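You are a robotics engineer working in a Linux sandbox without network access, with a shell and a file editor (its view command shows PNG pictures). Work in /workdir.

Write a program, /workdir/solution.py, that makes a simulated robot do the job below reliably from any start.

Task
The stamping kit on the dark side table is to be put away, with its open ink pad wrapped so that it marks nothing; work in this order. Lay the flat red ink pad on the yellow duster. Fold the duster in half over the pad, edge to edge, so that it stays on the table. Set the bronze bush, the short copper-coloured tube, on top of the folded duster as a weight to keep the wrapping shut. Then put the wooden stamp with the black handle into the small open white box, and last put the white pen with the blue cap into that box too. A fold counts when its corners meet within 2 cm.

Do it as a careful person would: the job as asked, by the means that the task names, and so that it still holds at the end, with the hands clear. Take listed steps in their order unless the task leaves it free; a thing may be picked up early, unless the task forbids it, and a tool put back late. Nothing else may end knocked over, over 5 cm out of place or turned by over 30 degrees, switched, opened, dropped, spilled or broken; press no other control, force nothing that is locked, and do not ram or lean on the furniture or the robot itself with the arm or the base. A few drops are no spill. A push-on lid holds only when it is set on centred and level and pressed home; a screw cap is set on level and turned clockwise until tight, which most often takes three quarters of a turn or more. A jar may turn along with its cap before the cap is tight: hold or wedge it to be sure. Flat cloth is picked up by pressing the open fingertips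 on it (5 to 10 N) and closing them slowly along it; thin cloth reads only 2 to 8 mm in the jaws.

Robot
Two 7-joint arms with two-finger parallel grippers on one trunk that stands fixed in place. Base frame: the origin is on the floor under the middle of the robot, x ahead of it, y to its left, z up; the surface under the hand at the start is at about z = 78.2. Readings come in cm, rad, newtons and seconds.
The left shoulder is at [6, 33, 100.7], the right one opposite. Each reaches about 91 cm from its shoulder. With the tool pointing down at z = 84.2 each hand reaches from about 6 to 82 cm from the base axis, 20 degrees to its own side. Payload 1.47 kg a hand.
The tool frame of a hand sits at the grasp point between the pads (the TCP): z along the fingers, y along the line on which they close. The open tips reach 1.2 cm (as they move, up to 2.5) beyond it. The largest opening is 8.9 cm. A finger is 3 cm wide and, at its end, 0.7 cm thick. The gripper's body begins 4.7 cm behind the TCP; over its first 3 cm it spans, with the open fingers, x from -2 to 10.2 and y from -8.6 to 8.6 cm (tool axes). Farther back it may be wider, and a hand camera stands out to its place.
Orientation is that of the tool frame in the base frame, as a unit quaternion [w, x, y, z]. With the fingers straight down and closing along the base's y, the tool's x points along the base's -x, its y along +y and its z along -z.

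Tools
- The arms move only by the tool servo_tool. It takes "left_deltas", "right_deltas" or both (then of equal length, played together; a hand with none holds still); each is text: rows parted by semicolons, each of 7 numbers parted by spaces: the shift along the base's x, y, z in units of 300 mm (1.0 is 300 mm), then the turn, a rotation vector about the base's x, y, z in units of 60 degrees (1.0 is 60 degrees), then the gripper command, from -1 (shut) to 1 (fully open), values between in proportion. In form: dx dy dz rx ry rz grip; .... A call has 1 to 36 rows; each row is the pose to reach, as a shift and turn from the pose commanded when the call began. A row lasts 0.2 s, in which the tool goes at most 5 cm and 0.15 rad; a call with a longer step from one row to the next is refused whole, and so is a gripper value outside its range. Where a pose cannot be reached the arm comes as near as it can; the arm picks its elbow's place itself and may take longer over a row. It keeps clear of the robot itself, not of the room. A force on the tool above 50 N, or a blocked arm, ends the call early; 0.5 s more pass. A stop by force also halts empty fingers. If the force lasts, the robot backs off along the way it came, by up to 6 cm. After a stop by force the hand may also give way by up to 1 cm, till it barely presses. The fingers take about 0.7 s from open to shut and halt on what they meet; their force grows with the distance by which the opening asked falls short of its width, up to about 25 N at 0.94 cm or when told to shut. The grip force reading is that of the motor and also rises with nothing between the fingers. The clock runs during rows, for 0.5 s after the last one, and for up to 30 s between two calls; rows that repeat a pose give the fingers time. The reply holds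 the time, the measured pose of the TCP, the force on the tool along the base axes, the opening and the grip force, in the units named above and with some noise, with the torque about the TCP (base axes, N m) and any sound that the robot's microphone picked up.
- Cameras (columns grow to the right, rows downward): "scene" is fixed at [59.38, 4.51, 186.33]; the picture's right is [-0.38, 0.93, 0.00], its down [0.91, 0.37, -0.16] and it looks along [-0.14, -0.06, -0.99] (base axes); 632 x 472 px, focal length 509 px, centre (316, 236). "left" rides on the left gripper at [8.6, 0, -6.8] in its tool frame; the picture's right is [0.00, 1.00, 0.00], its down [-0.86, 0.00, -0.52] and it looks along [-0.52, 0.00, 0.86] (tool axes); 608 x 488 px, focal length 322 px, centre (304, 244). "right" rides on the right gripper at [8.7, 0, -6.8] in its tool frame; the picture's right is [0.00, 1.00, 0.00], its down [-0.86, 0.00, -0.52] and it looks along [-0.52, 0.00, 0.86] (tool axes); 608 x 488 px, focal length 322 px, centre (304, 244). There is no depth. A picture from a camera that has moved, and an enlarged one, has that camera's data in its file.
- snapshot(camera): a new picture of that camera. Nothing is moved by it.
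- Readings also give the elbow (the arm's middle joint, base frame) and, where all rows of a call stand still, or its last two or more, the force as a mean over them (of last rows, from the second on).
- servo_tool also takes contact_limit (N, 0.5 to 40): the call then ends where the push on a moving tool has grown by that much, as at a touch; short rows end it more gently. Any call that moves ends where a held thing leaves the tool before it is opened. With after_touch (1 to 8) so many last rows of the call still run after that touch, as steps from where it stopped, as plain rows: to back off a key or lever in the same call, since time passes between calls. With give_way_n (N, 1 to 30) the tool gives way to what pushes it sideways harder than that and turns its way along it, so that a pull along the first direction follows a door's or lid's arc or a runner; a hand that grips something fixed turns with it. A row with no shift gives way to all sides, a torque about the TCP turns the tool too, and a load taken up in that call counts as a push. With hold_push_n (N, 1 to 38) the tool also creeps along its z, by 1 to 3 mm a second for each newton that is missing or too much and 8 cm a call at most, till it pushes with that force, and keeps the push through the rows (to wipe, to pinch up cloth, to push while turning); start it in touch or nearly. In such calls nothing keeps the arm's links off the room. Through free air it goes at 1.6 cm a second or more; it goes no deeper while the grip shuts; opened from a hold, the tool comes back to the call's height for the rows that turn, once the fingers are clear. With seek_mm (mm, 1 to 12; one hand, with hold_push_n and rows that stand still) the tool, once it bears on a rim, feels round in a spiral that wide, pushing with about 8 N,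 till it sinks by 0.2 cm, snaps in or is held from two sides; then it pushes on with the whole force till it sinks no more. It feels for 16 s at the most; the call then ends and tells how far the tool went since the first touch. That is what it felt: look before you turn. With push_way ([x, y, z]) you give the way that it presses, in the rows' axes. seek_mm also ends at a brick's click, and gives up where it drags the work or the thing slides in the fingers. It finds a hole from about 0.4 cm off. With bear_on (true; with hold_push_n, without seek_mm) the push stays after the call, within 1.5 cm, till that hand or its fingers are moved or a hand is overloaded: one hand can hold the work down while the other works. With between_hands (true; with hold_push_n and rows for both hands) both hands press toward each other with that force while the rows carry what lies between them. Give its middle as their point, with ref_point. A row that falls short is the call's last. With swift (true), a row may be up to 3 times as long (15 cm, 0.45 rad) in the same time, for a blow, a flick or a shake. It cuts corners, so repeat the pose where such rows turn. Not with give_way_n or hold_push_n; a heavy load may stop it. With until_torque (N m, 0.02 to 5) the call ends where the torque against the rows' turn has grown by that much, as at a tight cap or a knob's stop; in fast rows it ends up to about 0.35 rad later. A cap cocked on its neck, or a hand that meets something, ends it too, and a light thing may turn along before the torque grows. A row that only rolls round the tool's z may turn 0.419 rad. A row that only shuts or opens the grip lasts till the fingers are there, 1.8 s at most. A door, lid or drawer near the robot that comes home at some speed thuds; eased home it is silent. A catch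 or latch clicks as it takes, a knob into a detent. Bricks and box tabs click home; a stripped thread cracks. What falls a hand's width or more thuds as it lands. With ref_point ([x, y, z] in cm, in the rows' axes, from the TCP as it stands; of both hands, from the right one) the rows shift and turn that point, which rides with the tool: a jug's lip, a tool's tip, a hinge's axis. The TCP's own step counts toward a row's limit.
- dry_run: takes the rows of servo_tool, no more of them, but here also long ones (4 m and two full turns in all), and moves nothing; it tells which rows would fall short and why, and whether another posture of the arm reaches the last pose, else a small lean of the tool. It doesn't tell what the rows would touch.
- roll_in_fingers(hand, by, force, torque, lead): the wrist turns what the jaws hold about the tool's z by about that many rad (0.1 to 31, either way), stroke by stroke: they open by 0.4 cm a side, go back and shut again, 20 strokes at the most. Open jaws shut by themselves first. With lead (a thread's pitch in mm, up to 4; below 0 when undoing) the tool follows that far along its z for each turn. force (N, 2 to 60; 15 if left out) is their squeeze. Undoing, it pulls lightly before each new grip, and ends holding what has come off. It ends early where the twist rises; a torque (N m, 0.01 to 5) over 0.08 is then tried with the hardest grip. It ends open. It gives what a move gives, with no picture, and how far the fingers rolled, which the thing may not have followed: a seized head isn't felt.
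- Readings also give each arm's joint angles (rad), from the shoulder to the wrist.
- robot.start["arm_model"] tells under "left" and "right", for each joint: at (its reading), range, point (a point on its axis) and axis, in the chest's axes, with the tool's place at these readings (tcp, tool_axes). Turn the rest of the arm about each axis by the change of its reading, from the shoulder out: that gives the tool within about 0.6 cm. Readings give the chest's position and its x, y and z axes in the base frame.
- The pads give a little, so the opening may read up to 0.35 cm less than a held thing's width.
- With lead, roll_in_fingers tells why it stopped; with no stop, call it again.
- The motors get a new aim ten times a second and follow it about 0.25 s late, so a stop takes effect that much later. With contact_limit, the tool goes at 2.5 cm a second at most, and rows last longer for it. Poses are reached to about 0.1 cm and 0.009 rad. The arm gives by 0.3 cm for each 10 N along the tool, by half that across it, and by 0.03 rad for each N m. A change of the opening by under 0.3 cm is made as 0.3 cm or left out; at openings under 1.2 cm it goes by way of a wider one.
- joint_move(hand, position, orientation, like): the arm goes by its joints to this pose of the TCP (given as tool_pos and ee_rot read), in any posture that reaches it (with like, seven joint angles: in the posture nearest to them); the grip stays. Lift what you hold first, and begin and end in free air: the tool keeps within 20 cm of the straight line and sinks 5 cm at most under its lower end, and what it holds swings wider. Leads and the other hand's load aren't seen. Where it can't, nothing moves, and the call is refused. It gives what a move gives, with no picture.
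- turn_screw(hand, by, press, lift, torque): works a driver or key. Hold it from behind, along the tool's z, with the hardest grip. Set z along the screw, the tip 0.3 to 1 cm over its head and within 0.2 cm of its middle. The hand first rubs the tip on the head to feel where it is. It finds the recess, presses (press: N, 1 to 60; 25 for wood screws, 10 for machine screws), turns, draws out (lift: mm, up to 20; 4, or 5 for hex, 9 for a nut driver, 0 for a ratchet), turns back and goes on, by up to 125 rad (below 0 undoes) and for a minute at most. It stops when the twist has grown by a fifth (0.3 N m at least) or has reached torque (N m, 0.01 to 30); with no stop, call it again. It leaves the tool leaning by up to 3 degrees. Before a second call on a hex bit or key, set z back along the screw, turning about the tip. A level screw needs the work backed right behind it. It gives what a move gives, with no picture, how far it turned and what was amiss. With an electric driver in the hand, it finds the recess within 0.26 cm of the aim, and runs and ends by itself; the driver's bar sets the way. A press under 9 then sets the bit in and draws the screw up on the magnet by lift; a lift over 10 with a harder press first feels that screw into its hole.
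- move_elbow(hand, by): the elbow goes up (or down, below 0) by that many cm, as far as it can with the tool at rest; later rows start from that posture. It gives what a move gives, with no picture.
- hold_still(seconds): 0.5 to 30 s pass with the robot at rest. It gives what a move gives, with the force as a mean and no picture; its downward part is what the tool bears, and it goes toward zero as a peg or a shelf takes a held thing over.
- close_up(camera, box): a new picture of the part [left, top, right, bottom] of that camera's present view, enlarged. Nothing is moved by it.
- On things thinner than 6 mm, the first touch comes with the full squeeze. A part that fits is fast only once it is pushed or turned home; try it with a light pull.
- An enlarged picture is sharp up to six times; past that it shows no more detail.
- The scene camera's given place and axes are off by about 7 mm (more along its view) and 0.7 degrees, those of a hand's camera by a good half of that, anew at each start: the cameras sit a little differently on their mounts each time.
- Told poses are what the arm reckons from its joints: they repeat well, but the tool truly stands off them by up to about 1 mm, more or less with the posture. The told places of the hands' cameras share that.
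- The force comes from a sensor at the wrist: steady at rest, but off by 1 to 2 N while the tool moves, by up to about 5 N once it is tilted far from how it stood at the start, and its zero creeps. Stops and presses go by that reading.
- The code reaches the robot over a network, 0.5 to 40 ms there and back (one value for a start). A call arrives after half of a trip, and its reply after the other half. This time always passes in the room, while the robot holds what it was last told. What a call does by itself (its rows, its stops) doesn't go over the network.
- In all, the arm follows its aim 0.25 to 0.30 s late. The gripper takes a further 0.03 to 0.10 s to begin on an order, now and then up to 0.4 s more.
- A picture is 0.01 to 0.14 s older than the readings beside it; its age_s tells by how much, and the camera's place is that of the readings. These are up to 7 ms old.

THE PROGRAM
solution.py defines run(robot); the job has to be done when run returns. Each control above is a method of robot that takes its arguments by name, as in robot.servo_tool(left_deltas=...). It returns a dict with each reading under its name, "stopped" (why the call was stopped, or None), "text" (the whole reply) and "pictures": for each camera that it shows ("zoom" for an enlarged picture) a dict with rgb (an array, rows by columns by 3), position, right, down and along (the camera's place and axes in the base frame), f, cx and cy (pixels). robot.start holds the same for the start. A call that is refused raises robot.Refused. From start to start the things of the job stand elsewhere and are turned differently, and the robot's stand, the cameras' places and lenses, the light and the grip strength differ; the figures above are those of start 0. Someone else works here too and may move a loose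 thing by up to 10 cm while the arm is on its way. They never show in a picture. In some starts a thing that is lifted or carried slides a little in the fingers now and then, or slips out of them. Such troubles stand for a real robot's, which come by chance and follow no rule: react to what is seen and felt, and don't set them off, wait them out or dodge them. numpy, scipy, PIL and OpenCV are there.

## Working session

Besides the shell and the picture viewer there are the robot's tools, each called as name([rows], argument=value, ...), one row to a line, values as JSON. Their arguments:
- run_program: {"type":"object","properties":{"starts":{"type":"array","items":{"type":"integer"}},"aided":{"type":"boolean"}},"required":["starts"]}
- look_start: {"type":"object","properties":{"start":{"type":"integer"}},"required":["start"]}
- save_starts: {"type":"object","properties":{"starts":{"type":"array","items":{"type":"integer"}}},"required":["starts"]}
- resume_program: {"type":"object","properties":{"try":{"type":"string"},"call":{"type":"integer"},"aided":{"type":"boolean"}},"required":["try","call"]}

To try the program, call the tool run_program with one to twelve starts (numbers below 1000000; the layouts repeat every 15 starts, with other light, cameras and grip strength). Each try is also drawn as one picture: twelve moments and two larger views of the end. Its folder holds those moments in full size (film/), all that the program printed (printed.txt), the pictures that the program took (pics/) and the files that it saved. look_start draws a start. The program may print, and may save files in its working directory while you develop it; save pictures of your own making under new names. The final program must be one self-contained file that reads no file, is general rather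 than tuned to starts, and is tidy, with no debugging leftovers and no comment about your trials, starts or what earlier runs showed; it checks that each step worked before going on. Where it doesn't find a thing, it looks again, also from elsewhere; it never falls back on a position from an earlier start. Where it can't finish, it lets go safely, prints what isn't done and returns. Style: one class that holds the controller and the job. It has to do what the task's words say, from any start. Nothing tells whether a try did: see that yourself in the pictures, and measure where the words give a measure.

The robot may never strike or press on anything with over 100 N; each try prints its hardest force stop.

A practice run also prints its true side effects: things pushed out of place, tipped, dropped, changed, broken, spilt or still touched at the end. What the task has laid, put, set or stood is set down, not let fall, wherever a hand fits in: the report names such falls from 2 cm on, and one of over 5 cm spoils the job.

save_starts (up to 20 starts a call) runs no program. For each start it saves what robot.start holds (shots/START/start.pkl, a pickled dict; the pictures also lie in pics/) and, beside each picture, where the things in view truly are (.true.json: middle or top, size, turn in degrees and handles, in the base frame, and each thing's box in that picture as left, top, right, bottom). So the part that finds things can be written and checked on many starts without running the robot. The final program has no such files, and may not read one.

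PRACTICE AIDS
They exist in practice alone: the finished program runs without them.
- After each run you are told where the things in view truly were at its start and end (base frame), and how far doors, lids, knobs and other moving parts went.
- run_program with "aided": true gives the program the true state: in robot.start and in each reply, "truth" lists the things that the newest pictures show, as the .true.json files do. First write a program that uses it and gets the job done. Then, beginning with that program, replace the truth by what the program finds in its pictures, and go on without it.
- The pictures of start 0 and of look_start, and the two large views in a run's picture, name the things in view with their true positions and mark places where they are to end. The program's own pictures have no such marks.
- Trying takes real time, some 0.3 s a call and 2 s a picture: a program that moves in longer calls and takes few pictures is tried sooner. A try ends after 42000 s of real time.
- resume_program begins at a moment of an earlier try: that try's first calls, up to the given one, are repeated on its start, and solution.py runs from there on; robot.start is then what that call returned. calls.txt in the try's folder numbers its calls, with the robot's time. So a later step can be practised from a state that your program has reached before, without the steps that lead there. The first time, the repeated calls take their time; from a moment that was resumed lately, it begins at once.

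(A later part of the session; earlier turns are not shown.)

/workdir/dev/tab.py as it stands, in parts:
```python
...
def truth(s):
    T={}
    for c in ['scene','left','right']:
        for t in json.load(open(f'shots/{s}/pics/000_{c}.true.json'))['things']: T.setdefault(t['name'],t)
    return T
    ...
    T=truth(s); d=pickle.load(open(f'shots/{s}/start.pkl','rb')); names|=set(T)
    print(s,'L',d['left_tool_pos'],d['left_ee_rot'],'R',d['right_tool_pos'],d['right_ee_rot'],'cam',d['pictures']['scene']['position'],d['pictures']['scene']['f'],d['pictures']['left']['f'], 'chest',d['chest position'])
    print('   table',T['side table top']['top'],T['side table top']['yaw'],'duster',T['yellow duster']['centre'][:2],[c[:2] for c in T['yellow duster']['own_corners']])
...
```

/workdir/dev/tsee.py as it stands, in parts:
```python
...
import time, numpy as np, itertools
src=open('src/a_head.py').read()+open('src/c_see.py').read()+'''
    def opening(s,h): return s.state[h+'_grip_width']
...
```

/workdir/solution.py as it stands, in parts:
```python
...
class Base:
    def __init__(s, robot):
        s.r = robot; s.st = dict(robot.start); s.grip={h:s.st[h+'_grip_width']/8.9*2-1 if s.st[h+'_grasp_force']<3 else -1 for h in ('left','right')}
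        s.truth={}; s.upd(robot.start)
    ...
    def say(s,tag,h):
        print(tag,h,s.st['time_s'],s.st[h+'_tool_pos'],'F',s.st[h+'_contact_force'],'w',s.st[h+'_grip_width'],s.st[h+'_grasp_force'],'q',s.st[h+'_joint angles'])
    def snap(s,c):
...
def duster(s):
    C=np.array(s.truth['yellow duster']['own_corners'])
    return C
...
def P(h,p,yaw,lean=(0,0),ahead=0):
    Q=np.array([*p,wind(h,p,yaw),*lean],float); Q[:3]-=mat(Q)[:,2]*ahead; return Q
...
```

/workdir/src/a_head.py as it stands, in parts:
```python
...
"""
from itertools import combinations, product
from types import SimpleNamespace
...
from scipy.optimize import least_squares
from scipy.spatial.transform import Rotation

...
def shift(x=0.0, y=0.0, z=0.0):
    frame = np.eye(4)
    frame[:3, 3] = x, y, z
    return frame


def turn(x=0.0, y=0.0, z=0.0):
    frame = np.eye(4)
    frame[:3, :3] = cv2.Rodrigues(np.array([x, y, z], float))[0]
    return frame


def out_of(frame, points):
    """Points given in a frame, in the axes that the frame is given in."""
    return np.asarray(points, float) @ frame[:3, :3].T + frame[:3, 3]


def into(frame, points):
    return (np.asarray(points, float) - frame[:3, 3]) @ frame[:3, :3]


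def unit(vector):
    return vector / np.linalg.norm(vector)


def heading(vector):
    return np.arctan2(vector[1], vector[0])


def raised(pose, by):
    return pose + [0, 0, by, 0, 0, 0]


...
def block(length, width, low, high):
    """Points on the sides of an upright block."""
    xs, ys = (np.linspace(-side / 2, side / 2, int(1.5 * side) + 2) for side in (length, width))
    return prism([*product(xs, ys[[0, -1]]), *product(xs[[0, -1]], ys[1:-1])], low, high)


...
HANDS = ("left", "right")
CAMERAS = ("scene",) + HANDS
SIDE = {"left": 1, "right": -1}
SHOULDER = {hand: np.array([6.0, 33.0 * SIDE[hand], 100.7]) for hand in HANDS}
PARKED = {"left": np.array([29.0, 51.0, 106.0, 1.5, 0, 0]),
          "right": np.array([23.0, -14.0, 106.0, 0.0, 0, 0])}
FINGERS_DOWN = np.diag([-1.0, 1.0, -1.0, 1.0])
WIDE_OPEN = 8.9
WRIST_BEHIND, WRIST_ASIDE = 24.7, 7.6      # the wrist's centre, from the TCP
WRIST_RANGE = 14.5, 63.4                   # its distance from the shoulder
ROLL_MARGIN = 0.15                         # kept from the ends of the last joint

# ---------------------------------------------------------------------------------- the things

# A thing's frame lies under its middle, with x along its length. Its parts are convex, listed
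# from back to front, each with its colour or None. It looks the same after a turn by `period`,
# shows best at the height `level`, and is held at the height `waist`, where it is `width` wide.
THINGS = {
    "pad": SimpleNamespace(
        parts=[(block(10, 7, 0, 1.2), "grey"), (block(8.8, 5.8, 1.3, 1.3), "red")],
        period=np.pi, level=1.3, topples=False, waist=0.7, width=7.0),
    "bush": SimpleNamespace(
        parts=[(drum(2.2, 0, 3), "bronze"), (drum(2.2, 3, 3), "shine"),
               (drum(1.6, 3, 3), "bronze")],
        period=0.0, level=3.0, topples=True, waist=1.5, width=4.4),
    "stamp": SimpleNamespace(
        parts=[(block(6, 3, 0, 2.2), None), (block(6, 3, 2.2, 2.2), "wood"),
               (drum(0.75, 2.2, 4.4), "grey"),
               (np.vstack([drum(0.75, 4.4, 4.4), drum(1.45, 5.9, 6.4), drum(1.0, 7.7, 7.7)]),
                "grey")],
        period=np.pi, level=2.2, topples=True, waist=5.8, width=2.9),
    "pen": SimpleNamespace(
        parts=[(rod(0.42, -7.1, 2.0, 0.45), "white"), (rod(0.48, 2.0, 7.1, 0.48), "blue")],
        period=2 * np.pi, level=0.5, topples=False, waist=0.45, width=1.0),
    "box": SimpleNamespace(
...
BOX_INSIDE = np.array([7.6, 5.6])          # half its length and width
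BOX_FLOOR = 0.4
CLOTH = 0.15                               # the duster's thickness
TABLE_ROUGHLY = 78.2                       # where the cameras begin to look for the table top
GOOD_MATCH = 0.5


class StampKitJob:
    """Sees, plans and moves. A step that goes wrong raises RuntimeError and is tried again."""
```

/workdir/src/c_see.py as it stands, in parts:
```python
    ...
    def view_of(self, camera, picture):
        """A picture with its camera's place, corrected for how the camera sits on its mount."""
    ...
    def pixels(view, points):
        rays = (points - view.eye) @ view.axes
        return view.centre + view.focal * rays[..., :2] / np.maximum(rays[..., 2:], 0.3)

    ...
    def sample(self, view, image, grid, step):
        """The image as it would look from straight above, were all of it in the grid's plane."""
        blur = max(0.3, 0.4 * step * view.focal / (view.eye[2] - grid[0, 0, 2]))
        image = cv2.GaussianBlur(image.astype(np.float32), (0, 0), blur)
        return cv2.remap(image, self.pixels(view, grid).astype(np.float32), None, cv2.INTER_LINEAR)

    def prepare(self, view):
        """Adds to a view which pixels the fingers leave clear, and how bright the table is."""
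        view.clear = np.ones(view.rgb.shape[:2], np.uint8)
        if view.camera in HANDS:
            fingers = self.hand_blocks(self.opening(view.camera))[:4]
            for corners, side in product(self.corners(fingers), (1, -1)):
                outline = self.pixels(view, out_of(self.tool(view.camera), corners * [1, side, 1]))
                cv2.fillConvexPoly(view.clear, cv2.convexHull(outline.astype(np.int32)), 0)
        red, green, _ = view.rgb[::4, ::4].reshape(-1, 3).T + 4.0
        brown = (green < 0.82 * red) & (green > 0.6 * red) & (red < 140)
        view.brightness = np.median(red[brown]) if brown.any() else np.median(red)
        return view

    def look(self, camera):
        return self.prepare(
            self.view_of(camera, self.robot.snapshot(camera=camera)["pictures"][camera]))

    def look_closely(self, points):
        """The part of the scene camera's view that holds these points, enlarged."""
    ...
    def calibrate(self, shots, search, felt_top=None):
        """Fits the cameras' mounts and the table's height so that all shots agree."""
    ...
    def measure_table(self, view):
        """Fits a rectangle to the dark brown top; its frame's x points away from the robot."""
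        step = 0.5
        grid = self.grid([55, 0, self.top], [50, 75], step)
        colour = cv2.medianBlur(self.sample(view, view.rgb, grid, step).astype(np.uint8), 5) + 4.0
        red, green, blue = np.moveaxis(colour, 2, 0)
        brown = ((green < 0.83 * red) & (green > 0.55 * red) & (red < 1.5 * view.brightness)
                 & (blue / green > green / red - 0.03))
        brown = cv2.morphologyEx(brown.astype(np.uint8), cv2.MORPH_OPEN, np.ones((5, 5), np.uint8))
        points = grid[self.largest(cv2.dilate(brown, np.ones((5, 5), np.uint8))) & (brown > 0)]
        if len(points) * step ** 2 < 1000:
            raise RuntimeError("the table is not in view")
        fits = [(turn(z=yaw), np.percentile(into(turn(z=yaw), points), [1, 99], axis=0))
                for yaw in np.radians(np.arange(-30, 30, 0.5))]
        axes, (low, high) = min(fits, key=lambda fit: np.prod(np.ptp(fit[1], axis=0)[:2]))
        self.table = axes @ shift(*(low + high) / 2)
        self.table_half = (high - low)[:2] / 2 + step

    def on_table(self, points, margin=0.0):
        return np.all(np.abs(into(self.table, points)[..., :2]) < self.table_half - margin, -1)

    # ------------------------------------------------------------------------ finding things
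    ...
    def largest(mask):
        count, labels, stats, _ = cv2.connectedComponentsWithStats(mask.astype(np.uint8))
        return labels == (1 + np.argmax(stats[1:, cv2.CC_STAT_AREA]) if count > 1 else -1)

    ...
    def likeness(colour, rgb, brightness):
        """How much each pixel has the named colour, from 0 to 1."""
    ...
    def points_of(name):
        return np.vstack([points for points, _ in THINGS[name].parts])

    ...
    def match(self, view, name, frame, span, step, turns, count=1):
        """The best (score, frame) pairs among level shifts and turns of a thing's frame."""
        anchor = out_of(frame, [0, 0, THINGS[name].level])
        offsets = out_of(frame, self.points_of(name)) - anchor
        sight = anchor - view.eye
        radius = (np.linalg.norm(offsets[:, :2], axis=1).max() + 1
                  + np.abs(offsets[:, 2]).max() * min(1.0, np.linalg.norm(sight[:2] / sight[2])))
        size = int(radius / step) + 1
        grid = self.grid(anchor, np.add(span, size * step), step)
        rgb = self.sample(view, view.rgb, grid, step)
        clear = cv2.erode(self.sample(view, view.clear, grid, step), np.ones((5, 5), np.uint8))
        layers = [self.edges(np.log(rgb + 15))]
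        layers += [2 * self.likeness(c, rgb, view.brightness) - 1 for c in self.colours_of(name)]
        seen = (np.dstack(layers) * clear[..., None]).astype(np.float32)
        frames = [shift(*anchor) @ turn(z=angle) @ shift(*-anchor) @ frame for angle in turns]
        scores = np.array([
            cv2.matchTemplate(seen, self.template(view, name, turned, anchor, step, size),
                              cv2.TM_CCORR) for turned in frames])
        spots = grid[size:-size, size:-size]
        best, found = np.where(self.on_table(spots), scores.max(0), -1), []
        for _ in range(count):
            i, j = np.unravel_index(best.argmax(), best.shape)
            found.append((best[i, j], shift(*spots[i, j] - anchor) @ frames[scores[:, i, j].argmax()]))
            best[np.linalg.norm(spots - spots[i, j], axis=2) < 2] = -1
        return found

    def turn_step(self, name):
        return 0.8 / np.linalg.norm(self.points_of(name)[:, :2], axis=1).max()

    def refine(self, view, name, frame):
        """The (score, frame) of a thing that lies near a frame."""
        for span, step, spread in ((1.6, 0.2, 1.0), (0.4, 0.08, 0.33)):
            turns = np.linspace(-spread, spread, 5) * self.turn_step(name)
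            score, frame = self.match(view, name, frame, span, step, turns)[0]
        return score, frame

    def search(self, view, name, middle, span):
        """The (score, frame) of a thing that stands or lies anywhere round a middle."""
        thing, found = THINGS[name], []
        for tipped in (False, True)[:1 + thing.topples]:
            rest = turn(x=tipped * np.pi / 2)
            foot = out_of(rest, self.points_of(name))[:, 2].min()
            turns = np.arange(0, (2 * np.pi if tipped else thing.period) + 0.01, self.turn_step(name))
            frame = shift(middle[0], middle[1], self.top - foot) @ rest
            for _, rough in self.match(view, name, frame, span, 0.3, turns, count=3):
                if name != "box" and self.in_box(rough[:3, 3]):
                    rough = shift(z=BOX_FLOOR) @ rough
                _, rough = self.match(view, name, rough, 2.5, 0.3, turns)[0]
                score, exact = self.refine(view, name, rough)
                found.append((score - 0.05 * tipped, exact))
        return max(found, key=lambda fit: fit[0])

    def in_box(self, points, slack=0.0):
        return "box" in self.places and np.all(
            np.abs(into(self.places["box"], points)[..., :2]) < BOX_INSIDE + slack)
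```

View /tmp/m.png

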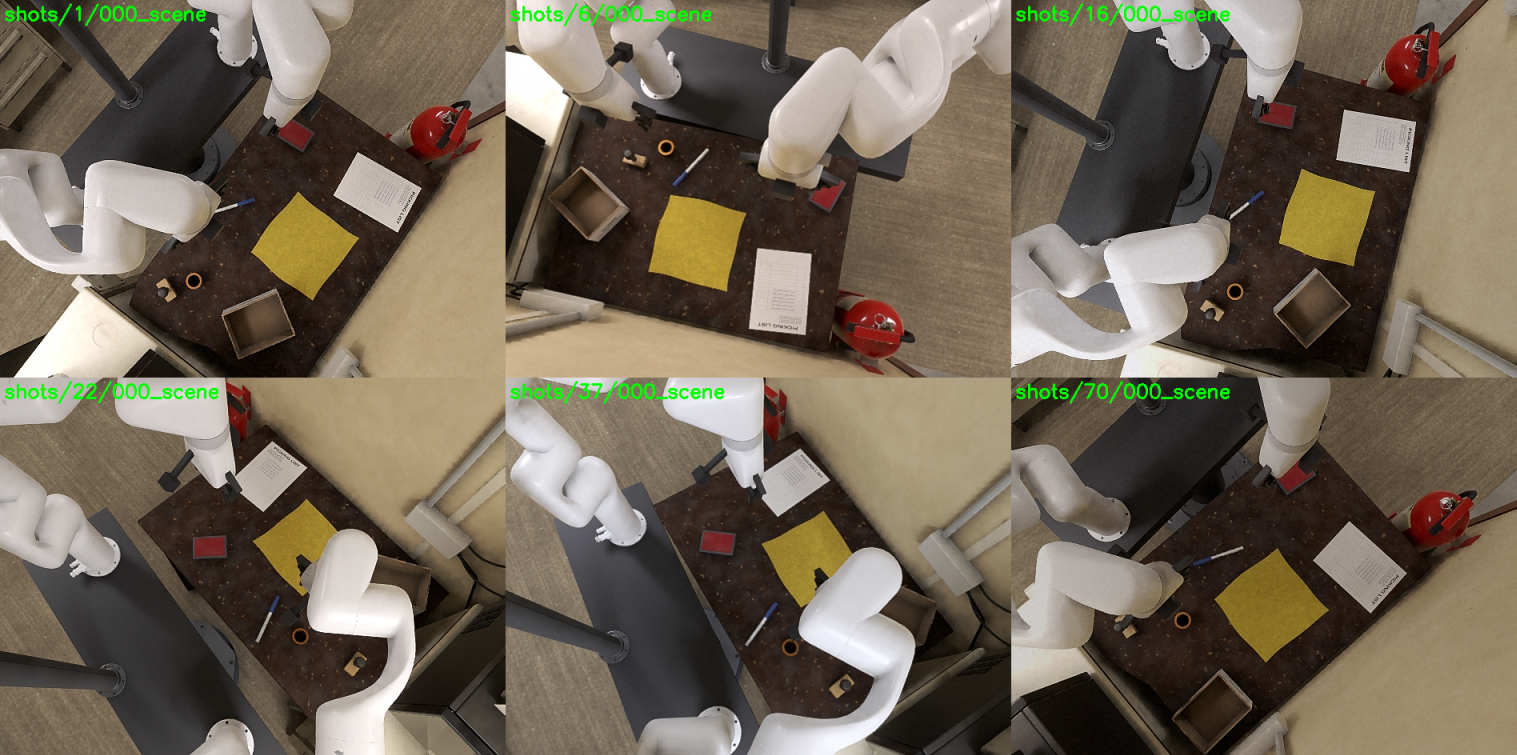

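```bash
cd /workdir && cat > src/b_move.py <<'E'

    def __init__(self, robot):
        self.robot = robot
        self.state = dict(robot.start)
        self.asked_opening = dict.fromkeys(HANDS, WIDE_OPEN)
        self.mounts = {camera: np.zeros(6) for camera in CAMERAS}
        self.top = TABLE_ROUGHLY
        self.table = self.table_half = self.paper = self.duster = None
        self.places = {}            # each thing's frame, as last seen
        self.load = None            # what a hand carries
        self.shunned = []           # poses at which a move has failed

    # -------------------------------------------------------------------------------- moving

    def opening(self, hand):
        return self.state[hand + "_grip_width"]

    def tool(self, hand):
        rotation = Rotation.from_quat(np.roll(self.state[hand + "_ee_rot"], -1))
        return shift(*self.state[hand + "_tool_pos"]) @ turn(*rotation.as_rotvec())

    def pose(self, hand):
        return self.pose_of(hand, self.tool(hand), self.state[hand + "_joint angles"][6])

    @staticmethod
    def frame_of(pose):
        return shift(*pose[:3]) @ turn(pose[5], -pose[4]) @ turn(z=pose[3]) @ FINGERS_DOWN

    @staticmethod
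    def pose_of(hand, frame, last_joint=0.0):
        """A tool frame's pose, with the yaw that has the last joint nearest to this angle."""
        along = frame[:3, 2]
        aside = max(np.linalg.norm(along[:2]), 1e-9)
        lean = along[:2] / aside * np.arctan2(aside, -along[2])
        yaw = heading(-(turn(-lean[1], lean[0]) @ frame)[:3, 0])
        near = heading(frame[:3, 3] - SHOULDER[hand]) + SIDE[hand] * (np.pi + last_joint)
        return np.r_[frame[:3, 3], near + (yaw - near + np.pi) % (2 * np.pi) - np.pi, lean]

    def play(self, ways, openings=None, **options):
        """Sends each hand through its poses, a row each; tells whether a touch ended that."""
        count = len(next(iter(ways.values())))
        for first in range(0, count, MOST_ROWS):
            deltas = {}
            for hand, way in ways.items():
                now, rows = self.tool(hand), []
                for row in range(first, min(first + MOST_ROWS, count)):
                    if openings is not None:
                        self.asked_opening[hand] = np.broadcast_to(openings, count)[row]
                    frame = self.frame_of(way[row])
                    rotation = Rotation.from_matrix(frame[:3, :3] @ now[:3, :3].T).as_rotvec()
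                    values = [*(frame - now)[:3, 3] / 30, *rotation / np.radians(60),
                              2 * self.asked_opening[hand] / WIDE_OPEN - 1]
                    rows.append(" ".join(f"{value:.5f}" for value in values))
                deltas[hand + "_deltas"] = "; ".join(rows)
            self.state.update(self.robot.servo_tool(**deltas, **options))
            stop = self.state["stopped"]
            if stop and "as much as was asked" in stop:
                return True
            if stop:
                raise RuntimeError(stop)
        return False

    @staticmethod
    def in_steps(stations, step):
        """Fills in the rows between stations, each of which has one pose for each hand."""
        rows = []
        for start, end in zip(stations, stations[1:]):
            count = max(np.linalg.norm((end - start)[..., :3], axis=-1).max() / step,
                        np.linalg.norm((end - start)[..., 3:], axis=-1).max() / TURN_STEP)
            rows += list(np.linspace(start, end, int(count) + 2)[1:])
        return np.array(rows + rows[-1:])

    def move(self, ways, step=BRISK, opening=None, **options):
        """Moves hands together, in straight lines, through their poses."""
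        stations = np.stack([[self.pose(hand), *way] for hand, way in ways.items()], axis=1)
        rows = self.in_steps(stations, step).swapaxes(0, 1)
        return self.play(dict(zip(ways, rows)), opening, **options)

    def feel(self, hand, pose):
        """Moves slowly to a pose, or till the hand touches something; tells whether it did."""
        return self.move({hand: [pose]}, GENTLE, contact_limit=TOUCH)

    def set_jaws(self, hand, opening):
        self.play({hand: [self.pose(hand)] * 2}, opening)

    def hover(self, pose, height=HOVER):
        return raised(pose, max(0.0, self.top + height - pose[2]))

    def route(self, start, end):
        """A way between two poses on which the wrist turns only well away from the walls."""
        way = []
        for pose in (start, end):
            spot = into(self.table, pose[:3])
            spot[0] = min(spot[0], self.table_half[0] - WALL_FITTINGS - SWING)
            spot[1] = max(spot[1], SWING - self.table_half[1])
            way.append(np.r_[out_of(self.table, spot), pose[3:]])
        return [start, *way, end]

    def travel(self, goals, opening=None):
        """Takes empty hands to their poses, above all things; the other hand is parked first."""
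        idle = {hand: PARKED[hand] for hand in HANDS if hand not in goals
                and np.linalg.norm(self.pose(hand) - PARKED[hand]) > 2}
        for poses, width in ((idle, None), (goals, opening)):
            if poses:
                self.move({hand: self.route(self.hover(self.pose(hand)), pose)
                           for hand, pose in poses.items()}, opening=width)
        for hand, pose in goals.items():
            self.confirm_pose(hand, pose)

    def confirm_pose(self, hand, pose):
        error = self.pose(hand) - pose
        if np.linalg.norm(error[:3]) > 0.8 or np.linalg.norm(error[3:]) > 0.08:
            self.shunned.append(pose)
            raise RuntimeError(f"the {hand} hand did not get where it was sent")

E
cat > src/d_find.py <<'E'

    def find(self, view, name, anywhere=False):
        """Updates a thing's place if the view shows it, and tells whether it does."""
        if name == "duster":
            return self.find_duster(view)
        last, score, frame = self.places.get(name), -1, None
        if last is not None:
            score, frame = self.refine(view, name, last)
        if score < SURE_MATCH or self.displacement(name, last, frame) > 1:
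            area = (self.table[:3, 3], self.table_half + 8) if anywhere else (last[:3, 3], 13)
            other_score, other = self.search(view, name, *area)
            if other_score > score + 0.02:
                score, frame = other_score, other
        if score > GOOD_MATCH:
            self.places[name] = frame
        return score > GOOD_MATCH

    def displacement(self, name, one, other):
        points = self.points_of(name)
        return np.linalg.norm(out_of(one, points) - out_of(other, points), axis=1).max()

    def patch_of(self, view, colour, step):
        """The table's points in the largest patch of a colour, and whether all its rim shows."""
        grid = self.grid(self.table[:3, 3], self.table_half + 8, step)
        rgb = self.sample(view, view.rgb, grid, step)
        square = np.ones((3, 3), np.uint8)
        mask = (self.likeness(colour, rgb, view.brightness) > 0.5) & self.on_table(grid)
        patch = self.largest(cv2.morphologyEx(mask.astype(np.uint8), cv2.MORPH_OPEN, square))
        around = cv2.dilate(patch.astype(np.uint8), square, iterations=2) > 0
        return grid[patch], np.all(self.sample(view, view.clear, grid, step)[around] > 0.5)

    def find_duster(self, view):
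        """Measures the duster's outline; its frame's x points away from the robot."""
        step = 0.12
        points, whole = self.patch_of(view, "yellow", step)
        if not whole or len(points) * step ** 2 < 80:
            return False
        angle = cv2.minAreaRect(points[:, :2].astype(np.float32))[2]
        axes = turn(z=np.radians((angle + 45) % 90 - 45))
        corners = np.array([[self.corner_of(points, axes, end, hand) for end in (FAR, NEAR)]
                            for hand in HANDS])
        across = (corners[0] - corners[1]).mean(0)
        self.duster = SimpleNamespace(
            frame=shift(*corners.mean((0, 1))) @ turn(z=heading(across) - np.pi / 2),
            corners=corners, points=points[::11], area=len(points) * step ** 2,
            depths=np.linalg.norm(corners[:, 0] - corners[:, 1], axis=1),
            widths=np.linalg.norm(corners[0] - corners[1], axis=1))
        return True

    @staticmethod
    def corner_of(points, frame, end, hand):
        return points[np.argmax(into(frame, points) @ [end, SIDE[hand], 0])]

    def lookouts(self, name):
        """Hands and poses from which to look for a thing, its last place first."""
        spots = [self.places[name][:3, 3]] if name in self.places else []
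        spots += [out_of(self.table, [x, y, 0]) for y in (0, -22, 22) for x in (-12, 8)]
        for spot in spots:
            hand = "left" if into(self.table, spot)[1] > 5 else "right"
            out = (spot - SHOULDER[hand])[:2]
            x, y = SHOULDER[hand][:2] + unit(out) * np.clip(np.linalg.norm(out), 25, 62)
            pose = np.array([x, y, self.top + 20, heading(out) + SIDE[hand] * 0.6, 0, 0])
            yield hand, self.route(pose, pose)[1]

    def locate(self, view, name):
        """Finds a thing in a view, or else with the hands' cameras."""
        if self.find(view, name, anywhere=True):
            return
        for hand, pose in self.lookouts(name):
            self.travel({hand: pose}, WIDE_OPEN)
            if self.find(self.look(hand), name, anywhere=True):
                return
        raise RuntimeError(f"the {name} is nowhere to be seen")

    def look_at_table(self):
        return self.look_closely(out_of(self.table, block(*2 * self.table_half, 0, 0)))

    def survey(self):
        """With both hands parked, finds where everything is now."""
        self.travel({})
        view = self.look_at_table()
        self.paper, _ = self.patch_of(view, "white", 0.8)
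        self.locate(view, "duster")
        self.ink_shows = len(self.patch_of(view, "red", 0.2)[0]) > 40
        for name in ("box", "bush", "stamp", "pen") + (() if self.doubled() else ("pad",)):
            self.locate(view, name)

    def get_bearings(self):
        """Calibrates the cameras against each other, and feels for the table's height."""
        shots = [(camera, self.robot.start["pictures"][camera]) for camera in CAMERAS]
        for x, y, height, yaw in ((36, 17, 22, 1.05), (42, 15, 14, 2.6)):
            self.move({hand: [np.array([x, y * side, self.top + height, yaw * side, 0, 0])]
                       for hand, side in SIDE.items()}, opening=WIDE_OPEN)
            shots += [(hand, self.look(hand).picture) for hand in HANDS]
        self.move({hand: [PARKED[hand]] for hand in HANDS})
        shots.append(("scene", self.look("scene").picture))
        self.calibrate(shots, 3.6)
        spot = self.measure_table(self.prepare(self.view_of(*shots[-1])))
        hand = "left" if spot[1] > 0 else "right"
        pose = self.pose_of(hand, shift(*spot) @ turn(z=SIDE[hand] * np.pi / 2) @ FINGERS_DOWN)
        self.travel({hand: self.hover(pose)}, 2.0)
        tips = tip_length(self.opening(hand))
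        if self.feel(hand, raised(pose, tips + 1.2)) or not self.feel(hand, raised(pose, tips - 1.5)):
            raise RuntimeError("the table's top is not where it is seen")
        self.calibrate(shots, 1.0, felt_top=self.pose(hand)[2] - tips)
        self.measure_table(self.prepare(self.view_of(*shots[-1])))
E
cat > src/e_plan.py <<'E'

    # ------------------------------------------------------------------------------ planning

    @staticmethod
    def hand_blocks(opening):
        """Blocks (ranges of x, y and z in the tool frame) round the fingers, then the rest."""
        tips, inner = tip_length(opening), opening / 2
        fingers = [[(-half, half), sorted((side * inner, side * (inner + thick))), (-7, tips - up)]
                   for half, thick, up in FINGER_SHAPE for side in (1, -1)]
        knuckles = 6.4 + opening / 4
        return np.array(fingers + [[(-2, 2), (-knuckles, knuckles), (-10, -4.4)],
                                   [(0, 10.2), (-1.8, 1.8), (-14, -4.7)],
                                   [(-4, 4), (-5.5, 5.5), (-28, -7.1)]])

    @staticmethod
    def corners(blocks):
        return blocks[:, [0, 1, 2], list(product((0, 1), repeat=3))]

    def body_of(self, name):
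        return out_of(self.places[name], self.points_of(name))

    def skyline(self, names):
        """The highest points of these things, which are what a hand from above can meet."""
        points = np.vstack([self.body_of(name) for name in names])
        points = points[np.argsort(-points[:, 2])]
        return points[np.unique(np.round(points[:, :2] / 0.4), axis=0, return_index=True)[1]]

    def others(self, name):
        return [other for other in self.places if other != name]

    @staticmethod
    def clearance(frame, blocks, points):
        """The least distance from the blocks in a frame to the points, if it is under 3."""
        local = into(frame, points)
        near = np.all((local > blocks[..., 0].min(0) - 3) & (local < blocks[..., 1].max(0) + 3), 1)
        local = local[near, None]
        outside = np.maximum(np.maximum(blocks[..., 0] - local, local - blocks[..., 1]), 0)
        return np.sqrt((outside ** 2).sum(2).min(initial=9))

    @staticmethod
    def gap(points, others):
        """The least level distance between two sets of points."""
        return cKDTree(others[:, :2]).query(points[:, :2])[0].min()

    def strain(self, hand, pose):
        """How awkward a pose is for the arm; infinite if it is out of reach."""
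        shoulder = into(self.frame_of(pose), SHOULDER[hand])
        span = np.hypot(shoulder[2] + WRIST_BEHIND, np.linalg.norm(shoulder[:2]) - WRIST_ASIDE)
        out = heading(pose[:3] - SHOULDER[hand])
        roll_left = np.pi - abs(SIDE[hand] * (pose[3] - out) - np.pi)
        if not WRIST_RANGE[0] < span < WRIST_RANGE[1] or roll_left < ROLL_MARGIN:
            return np.inf
        lean = np.linalg.norm(pose[4:])
        failures = sum(np.linalg.norm((pose - bad) * [1, 1, 0, 8, 8, 8]) < 1 for bad in self.shunned)
        return (8 * lean - 4 * pose[4:] @ [np.cos(out), np.sin(out)] + max(0, 0.7 - roll_left)
                + 3 * failures)

    def wall_room(self, pose, blocks):
        """How far the hand is from the wall behind the table and the counter on its right."""
        x, y, z = into(self.table, out_of(self.frame_of(pose), self.corners(blocks))).T
        return min(self.table_half[0] - np.max(x + WALL_FITTINGS * (z > 12)),
                   self.table_half[1] + y.min())

    def cost(self, hand, pose, opening, obstacles, rise):
        """How bad it is to come down on a pose from that far above; infinite if it can't be."""
        strain = max(self.strain(hand, pose), self.strain(hand, raised(pose, rise)))
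        if strain == np.inf:
            return strain
        frame, blocks = self.frame_of(pose), self.hand_blocks(opening)
        walls = min(self.wall_room(pose, blocks), self.wall_room(raised(pose, rise), blocks))
        things = self.clearance(frame, blocks, obstacles)
        if min(walls, things) < 0.15 or out_of(frame, self.corners(blocks))[..., 2].min() < self.top:
            return np.inf
        return strain + 1 / things + max(0, 1 - walls / 3)

    def grasps(self, name, hand):
        """Tool frames that hold a thing where it lies, each with a penalty."""
        thing, place = THINGS[name], self.places[name]
        axis = place[:3, 2 if thing.topples else 0]
        upright = abs(axis[2]) > 0.7
        yaws = np.arange(0, 2 * np.pi, np.pi / 6 if upright else np.pi)
        yaws += heading(place[:3, 0] if upright else axis)
        for yaw, along in product(yaws, thing.holds):
            waist = out_of(place, [along, 0, thing.waist])
            out = heading(waist - SHOULDER[hand]) - yaw
            leans = [turn(y=angle) for angle in (0, -0.15, 0.15, -0.3, 0.3, -0.5, 0.5, -0.79, 0.79)]
            if thing.rounded:
                leans += [turn(angle * np.sin(out), -angle * np.cos(out)) for angle in (.15, .3, .45)]
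            for lean in leans:
                frame = (shift(*waist) @ turn(z=yaw) @ lean @ FINGERS_DOWN
                         @ shift(z=GRASP_DEPTH - tip_length(thing.width)))
                tips = np.vstack([self.corners(self.hand_blocks(width)[:2])
                                  for width in (thing.width, thing.wide)])
                lift = max(0, self.floor_under(name, waist) + 0.15 - out_of(frame, tips)[..., 2].min())
                if lift < GRASP_DEPTH + 0.3:
                    yield 0.4 * abs(along) + lift, shift(z=lift) @ frame

    def best_target(self, hand, name, grip, targets, bound=np.inf):
        """The (cost, frame) of the best target for a thing whose frame in the tool is grip."""
        obstacles, best = self.skyline(self.others(name)), (bound, None)
        for penalty, target in sorted(targets, key=lambda option: option[0]):
            if penalty >= best[0]:
                break
            pose = self.pose_of(hand, target @ np.linalg.inv(grip))
            rise = OVER_BOX if self.in_box(target[:3, 3]) else LIFTS[1]
            cost = penalty + self.cost(hand, pose, THINGS[name].width + LET_GO, obstacles, rise)
            if cost < best[0]:
                best = cost, target
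        return best

    def plan_grasp(self, name, targets):
        """The hand and tool frame that take a thing so that it can be put on a target, or None."""
        obstacles, options = self.skyline(self.others(name)), []
        for hand in HANDS:
            for penalty, frame in self.grasps(name, hand):
                pose = self.pose_of(hand, frame)
                crossing = max(0, -SIDE[hand] * pose[1]) / 20
                cost = self.cost(hand, pose, THINGS[name].wide, obstacles, HOVER - 2)
                options.append((penalty + crossing + cost, hand, frame))
        least, best = np.inf, None
        for cost, hand, frame in sorted(options, key=lambda option: option[0]):
            if cost + GOOD_ENOUGH >= least:
                break
            grip = np.linalg.inv(frame) @ self.places[name]
            more, target = self.best_target(hand, name, grip, targets, least - cost)
            if target is not None:
                least, best = cost + more, (hand, frame)
        return best

    def carrying_way(self, hand, end):
        """The lowest way on which the load and the hand pass over all things, to above a pose."""
        start, obstacles = self.pose(hand), self.skyline(self.others(self.load.name))
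        points = out_of(self.load.grip, self.points_of(self.load.name))
        load = np.c_[points.min(0) - [0, 0, 10], points.max(0)]
        blocks = np.vstack([self.hand_blocks(self.opening(hand)), [load]])
        blocks[:, :2] += -1.5, 1.5
        for lift in LIFTS:
            height = max(end[2] + lift, start[2]) - self.top
            way = self.route(self.hover(start, height), self.hover(end, height))
            if all(self.clearance(self.frame_of(pose), blocks, obstacles) > 1.4
                   for pose in self.in_steps(way, 1.5)):
                break
        return way

    def free_spots(self, name, keep_off, toward):
        """Targets on the bare table, clear of some points, the better the nearer to a place."""
        place = self.places[name]
        resting = shift(-place[0, 3], -place[1, 3], -self.body_of(name)[:, 2].min()) @ place
        shape = self.points_of(name)[::3]
        trees = [(cKDTree(points[:, :2]), room) for points, room in (
            (self.skyline(self.others(name)), 3.5), (self.paper, 1.5), (keep_off, 5.0))]
        spots = out_of(self.table, self.grid([0, 0, 0], self.table_half - 8, 3.0).reshape(-1, 3))
        targets = []
        for spot, yaw in product(spots, np.arange(-3, 5) * np.pi / 4):
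            target = shift(*spot) @ turn(z=yaw) @ resting
            points = out_of(target, shape)
            if self.on_table(points, 3).all() and all(
                    tree.query(points[:, :2])[0].min() > room for tree, room in trees):
                targets.append((0.15 * np.linalg.norm(spot - toward) + 0.3 * abs(yaw), target))
        return targets

    def pad_targets(self):
        """On the duster's near half, with room at the fold for the cloth to rise over it."""
        middle = self.duster.frame @ shift(-PAD_FROM_MIDDLE, 0, CLOTH)
        return [(0, middle @ turn(z=yaw)) for yaw in (0, np.pi)]

    def bush_targets(self):
        middle = self.duster.frame @ shift(0.3, 0, WRAPPED_HEIGHT)
        return [(0, middle @ turn(z=yaw) @ end_up) for yaw in np.arange(12) * np.pi / 6
                for end_up in (np.eye(4), shift(z=3) @ turn(x=np.pi))]

    def stamp_targets(self):
        """In the box's corners, standing or lying as it does now, to leave room for the pen."""
        rest = self.places["stamp"].copy()
        rest = turn(z=-heading(rest[:3, 0])) @ shift(*-rest[:3, 3]) @ rest
        targets = []
        for quarter, corner, room in product(range(4), product((1, -1), repeat=2), (0.7, 1.6)):
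            turned = turn(z=quarter * np.pi / 2) @ rest
            points = out_of(turned, self.points_of("stamp"))
            x, y = corner * (BOX_INSIDE - room - (points[:, :2] * corner).max(0))
            target = self.places["box"] @ shift(x, y, BOX_FLOOR - points[:, 2].min()) @ turned
            targets += [(quarter % 2 + 2 * room + 3 * drop, shift(z=drop) @ target)
                        for drop in (0, 0.7, 1.4)]
        return targets

    def pen_targets(self):
        """Lines across the box's floor past the stamp, or just above if the hand needs that."""
        stamp, targets = self.skyline(["stamp"]), []
        shape = np.array([[(-7.1, 7.1), (-0.5, 0.5), (0, 10)]])
        for yaw, y in product(np.radians(np.arange(-40, 41, 10)), np.arange(-4, 4.1)):
            line = shift(0, y, BOX_FLOOR) @ turn(z=yaw)
            walls = np.min(BOX_INSIDE - np.abs(out_of(line, self.corners(shape))[..., :2]))
            for drop in (0, 0.6, 1.1, 1.6, 3.6):
                target = self.places["box"] @ shift(z=drop) @ line
                room = min(walls, self.clearance(target, shape, stamp))
                if room > 0.4:
                    targets += [(2 * drop + 1 / room, target @ turn(z=way)) for way in (0, np.pi)]
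        return targets

    def fold_way(self, hand, far, near):
        """A hand's poses from its pinch at a far corner, over the pad, to the near corner."""
        away, left = self.duster.frame[:3, :2].T
        inward = -SIDE[hand] * PINCH_INSET * left + [0, 0, tip_length(0)]
        start = far - BITE * away + inward + [0, 0, CLOTH]
        end = near + LANDING * away + inward + [0, 0, LANDING_HEIGHT]
        rise = np.array([0, 0, ARC * np.linalg.norm(end - start)])
        attitude = turn(z=heading(away) - np.pi / 2) @ FINGERS_DOWN
        spots = [start + (end - start) * (1 - np.cos(angle)) / 2 + rise * np.sin(angle)
                 for angle in np.linspace(0, np.pi, 25)]
        return np.array([self.pose_of(hand, shift(*spot) @ attitude) for spot in spots])

    def plan_site(self):
        """Where the duster can be folded with the least ado: its shift, and what is in the way."""
        small = {name: self.skyline([name]) for name in self.others("box")}
        box, blocks = self.skyline(["box"]), self.hand_blocks(PINCH_OPENING)
        best, least = None, np.inf
        shifts = [self.duster.frame[:3, :2] @ step
                  for step in product(np.arange(-18, 4, 1.5), np.arange(-9, 10, 1.5))]
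        for by in sorted(shifts, key=np.linalg.norm):
            length = np.linalg.norm(by)
            if length >= least:
                break
            spare = 0.7 if length else 0.0
            ways = {hand: self.fold_way(hand, *corners + by)
                    for hand, corners in zip(HANDS, self.duster.corners)}
            outward = np.r_[self.duster.frame[:3, 0], 0, 0, 0] * PINCH_OPENING / 2
            poses = [pose for way in ways.values()
                     for pose in (way[0] + outward, *way[4:-1:4], way[-1] - outward)]
            frames = [self.frame_of(pose) for pose in poses]
            if (any(self.strain(hand, raised(way[0] + outward * (1 + spare), 2)) == np.inf
                    for hand, way in ways.items())
                    or min(self.wall_room(pose, blocks) for pose in poses) < spare
                    or min(self.clearance(frame, blocks, box) for frame in frames) < 0.4 + spare):
                continue
            swept = np.vstack([self.duster.points + part * by for part in (0, 0.5, 1)])
            if length and (min(self.gap(swept[len(swept) // 3:], points) for points in (box, self.paper)) < 0.6
                           or not self.on_table(swept, 2).all()):
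                continue
            in_way = [name for name, points in small.items()
                      if (length or name != "pad") and (
                          self.gap(points, swept) < 0.3 + 2 * spare
                          or min(self.clearance(frame, blocks, points) for frame in frames) < 0.3 + spare)]
            if length + 6 * len(in_way) < least:
                least = length + 6 * len(in_way)
                best = SimpleNamespace(shift=by, in_way=in_way, swept=swept)
        if best is None:
            raise RuntimeError("there is no room to fold the duster")
        return best
E
cat > src/f_job.py <<'E'

    # ------------------------------------------------------------------------ handling things

    def holds_load(self):
        return abs(self.opening(self.load.hand) - THINGS[self.load.name].width) < 0.7

    def pick_up(self, name, hand, grasp):
        """Grips a thing, after making sure twice that it is still where it was seen."""
        thing, planned = THINGS[name], self.places[name]
        self.travel({hand: self.hover(self.pose_of(hand, grasp))}, thing.wide)
        self.confirm_place(hand, name, 1.5)
        grasp = self.places[name] @ np.linalg.inv(planned) @ grasp
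        pose = self.pose_of(hand, grasp)
        self.move({hand: [self.hover(pose), raised(pose, 4)]}, CAREFUL)
        self.feel(hand, pose)
        self.confirm_pose(hand, pose)
        self.confirm_place(hand, name, 1.0)
        self.play({hand: [pose] * 4}, np.linspace(thing.width + 0.6, max(0, thing.width - 1.5), 4))
        grip = np.linalg.inv(self.tool(hand)) @ self.places[name]
        grip = shift(y=-out_of(grip, [0, 0, thing.waist])[1]) @ grip
        self.load = SimpleNamespace(hand=hand, name=name, grip=grip, origin=self.pose(hand))
        if not self.holds_load():
            self.load = None
            raise RuntimeError(f"the fingers missed the {name}")

    def confirm_place(self, hand, name, tolerance):
        expected = self.places[name]
        if (not self.find(self.look(hand), name)
                or self.displacement(name, expected, self.places[name]) > tolerance):
            raise RuntimeError(f"the {name} is no longer where it was")

    def carry(self, pose):
        """Takes the load to above a pose."""
        self.move({self.load.hand: self.carrying_way(self.load.hand, pose)}, CAREFUL)
        if not self.holds_load():
            raise RuntimeError(f"the {self.load.name} has slipped")

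    def put_down(self, targets):
        """Carries the load over the best target, looks at both again, and sets it down."""
        hand, name = self.load.hand, self.load.name
        for arrived in (False, True, True, True, True):
            views = [self.look_at_table()]
            if arrived:
                views.append(self.look(hand))
                score, frame = self.refine(views[1], name, self.tool(hand) @ self.load.grip)
                if score > GOOD_MATCH:
                    self.load.grip = np.linalg.inv(self.tool(hand)) @ frame
            seen = [other for other in self.others(name)
                    if not (other == "pad" and self.doubled()) and self.find(views[0], other)]
            if arrived and self.in_box(self.pose(hand)[:3]):
                if not self.find(views[1], "box") and "box" not in seen:
                    raise RuntimeError("the box is no longer where it was")
            _, target = self.best_target(hand, name, self.load.grip, targets())
            if target is None:
                raise RuntimeError(f"the {name} can't be put down as it is held")
            pose = self.pose_of(hand, target @ np.linalg.inv(self.load.grip))
            close = np.linalg.norm((pose - self.pose(hand))[:2]) < 2.5
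            self.carry(pose)
            if arrived and close:
                break
        self.feel(hand, raised(pose, -0.2))
        if self.pose(hand)[2] > pose[2] + 1.6:
            self.shunned.append(pose)
            raise RuntimeError(f"the {name} met something on its way down")
        self.places[name] = target
        self.let_go()

    def let_go(self):
        hand, self.load = self.load.hand, None
        self.set_jaws(hand, min(WIDE_OPEN, self.opening(hand) + LET_GO))
        self.move({hand: [raised(self.pose(hand), 3), self.hover(self.pose(hand))]}, CAREFUL)

    def transfer(self, name, targets):
        """Puts a thing on one of its targets, or on the way there if no one grip will do."""
        options = targets()
        plan = self.plan_grasp(name, options)
        if plan is None and options:
            halfway = (self.places[name][:3, 3] + options[0][1][:3, 3]) / 2
            options = self.free_spots(name, self.duster.points, halfway)
            plan, targets = self.plan_grasp(name, options), lambda: options
        if plan is None:
            raise RuntimeError(f"no hand can get at the {name}")
        self.pick_up(name, *plan)
        self.put_down(targets)

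    def free_hands(self):
        """After a mishap: puts back what is still held, and lifts the opened hands clear."""
        if self.load and self.opening(self.load.hand) > self.asked_opening[self.load.hand] + 0.4:
            hand, origin = self.load.hand, self.load.origin
            self.move({hand: self.carrying_way(hand, origin)}, CAREFUL)
            self.feel(hand, origin)
        self.load = None
        for hand in HANDS:
            if self.pose(hand)[2] < self.top + HOVER - 1:
                self.set_jaws(hand, min(WIDE_OPEN, self.opening(hand) + LET_GO))
        self.move({hand: [self.hover(self.pose(hand))] for hand in HANDS}, CAREFUL)

    # -------------------------------------------------------------------- handling the duster

    def slide_duster(self, by):
        """Draws the duster along with two fingertips on its leading part."""
        spot = self.duster.frame[:3, 3] + unit(by) * (self.duster.depths.mean() / 2 - 2.5)
        obstacles, options = self.skyline(self.places), []
        for hand, yaw in product(HANDS, heading(by) + np.array([0, 0.4, -0.4, np.pi])):
            frame = shift(*spot) @ turn(z=yaw) @ FINGERS_DOWN @ shift(z=-tip_length(7) - CLOTH)
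            start = self.pose_of(hand, frame)
            options.append((sum(self.cost(hand, pose, 7, obstacles, HOVER - 2)
                                for pose in (start, start + np.r_[by, 0, 0, 0])), hand, start))
        cost, hand, start = min(options, key=lambda option: option[0])
        if cost == np.inf:
            raise RuntimeError("no hand can draw the duster nearer")
        self.travel({hand: self.hover(start)}, 7)
        self.move({hand: [raised(start, 3.5)]}, CAREFUL)
        self.feel(hand, raised(start, -0.5))
        self.confirm_pose(hand, start)
        start = self.pose(hand)
        self.move({hand: [start] * 3 + [start + np.r_[by, 0, 0, 0]]}, 0.6, hold_push_n=4)
        self.move({hand: [raised(self.pose(hand), 3)]}, 1.0)

    def pinch_corners(self, pinches):
        """Presses the inner fingers on the cloth, and scoops its edge up with the outer ones."""
        outward = np.r_[self.duster.frame[:3, 0], 0, 0, 0] * PINCH_OPENING / 2
        self.move({hand: [raised(pose + outward, 2)] for hand, pose in pinches.items()},
                  CAREFUL, PINCH_OPENING)
        for hand, pose in pinches.items():
            self.feel(hand, raised(pose + outward, -0.6))
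            self.confirm_pose(hand, pose + outward)
        shut = np.r_[0, 0, np.linspace(0, 1, 7), 1, 1]
        self.play({hand: self.pose(hand) - np.outer(shut, outward) for hand in pinches},
                  PINCH_OPENING * (1 - shut), hold_push_n=6)

    def holds_cloth(self):
        return all(self.opening(hand) > 0.08 for hand in HANDS)

    def release_cloth(self, side):
        """Opens both hands toward one side only, away from the pad, and lifts them."""
        outward = np.r_[self.duster.frame[:3, 0], 0, 0, 0] * side * RELEASE_OPENING / 2
        parts = np.array([0.6, 1, 1, 1])
        self.play({hand: self.pose(hand) + np.outer(parts, outward) for hand in HANDS},
                  RELEASE_OPENING * parts)
        self.move({hand: [raised(self.pose(hand), 4)] for hand in HANDS}, 1.0)

    def corner_seen(self, hand, view, end, expected):
        """A corner of the duster in a hand's view, if it shows near where it is expected."""
        points, _ = self.patch_of(view, "yellow", 0.12)
        if len(points):
            corner = self.corner_of(points, self.duster.frame, end, hand)
            if np.linalg.norm(corner - expected) < 2:
                return corner
        return expected

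    def fold_duster(self):
        """Takes both far corners over the pad and lays them on the near ones."""
        far, near = (dict(zip(HANDS, self.duster.corners[:, end])) for end in (0, 1))
        ways = {hand: self.fold_way(hand, far[hand], near[hand]) for hand in HANDS}
        self.travel({hand: self.hover(way[5]) for hand, way in ways.items()}, PINCH_OPENING)
        for hand in HANDS:
            far[hand] = self.corner_seen(hand, self.look(hand), FAR, far[hand])
            ways[hand] = self.fold_way(hand, far[hand], near[hand])
        self.pinch_corners({hand: way[0] for hand, way in ways.items()})
        if not self.holds_cloth():
            self.release_cloth(FAR)
            raise RuntimeError("the fingers missed the duster's edge")
        self.play({hand: way[1:13] for hand, way in ways.items()})
        for hand in HANDS:
            near[hand] = self.corner_seen(hand, self.look(hand), NEAR, near[hand])
            ways[hand] = self.fold_way(hand, far[hand], near[hand])
        if not self.holds_cloth():
            self.play({hand: way[12:0:-1] for hand, way in ways.items()})
            self.release_cloth(FAR)
            raise RuntimeError("the duster slipped out of the fingers")
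        self.play({hand: way[13:] for hand, way in ways.items()})
        self.release_cloth(NEAR)

    # ------------------------------------------------------------------------------- the job

    def doubled(self):
        return self.duster.depths.max() < 0.6 * self.duster.widths.max()

    def pad_laid(self):
        pad = np.linalg.inv(self.pad_targets()[0][1]) @ self.places["pad"]
        return abs(pad[0, 3]) < 0.6 and abs(pad[1, 3]) < 1.5 and abs(pad[0, 0]) < 0.1

    def weighted(self):
        bush = np.linalg.inv(self.duster.frame) @ self.places["bush"]
        return abs(bush[2, 2]) > 0.9 and np.linalg.norm(bush[:2, 3]) < 2

    def boxed(self, name):
        return self.in_box(self.body_of(name), 0.8)

    def next_step(self):
        """The first thing that is not as it should be, and what to do about it; or None."""
        if not self.doubled():
            site = self.plan_site()
            for name in site.in_way:
                spots = self.free_spots(name, site.swept, self.places[name][:3, 3])
                return f"move the {name} aside", lambda: self.transfer(name, lambda: spots)
            if site.shift.any():
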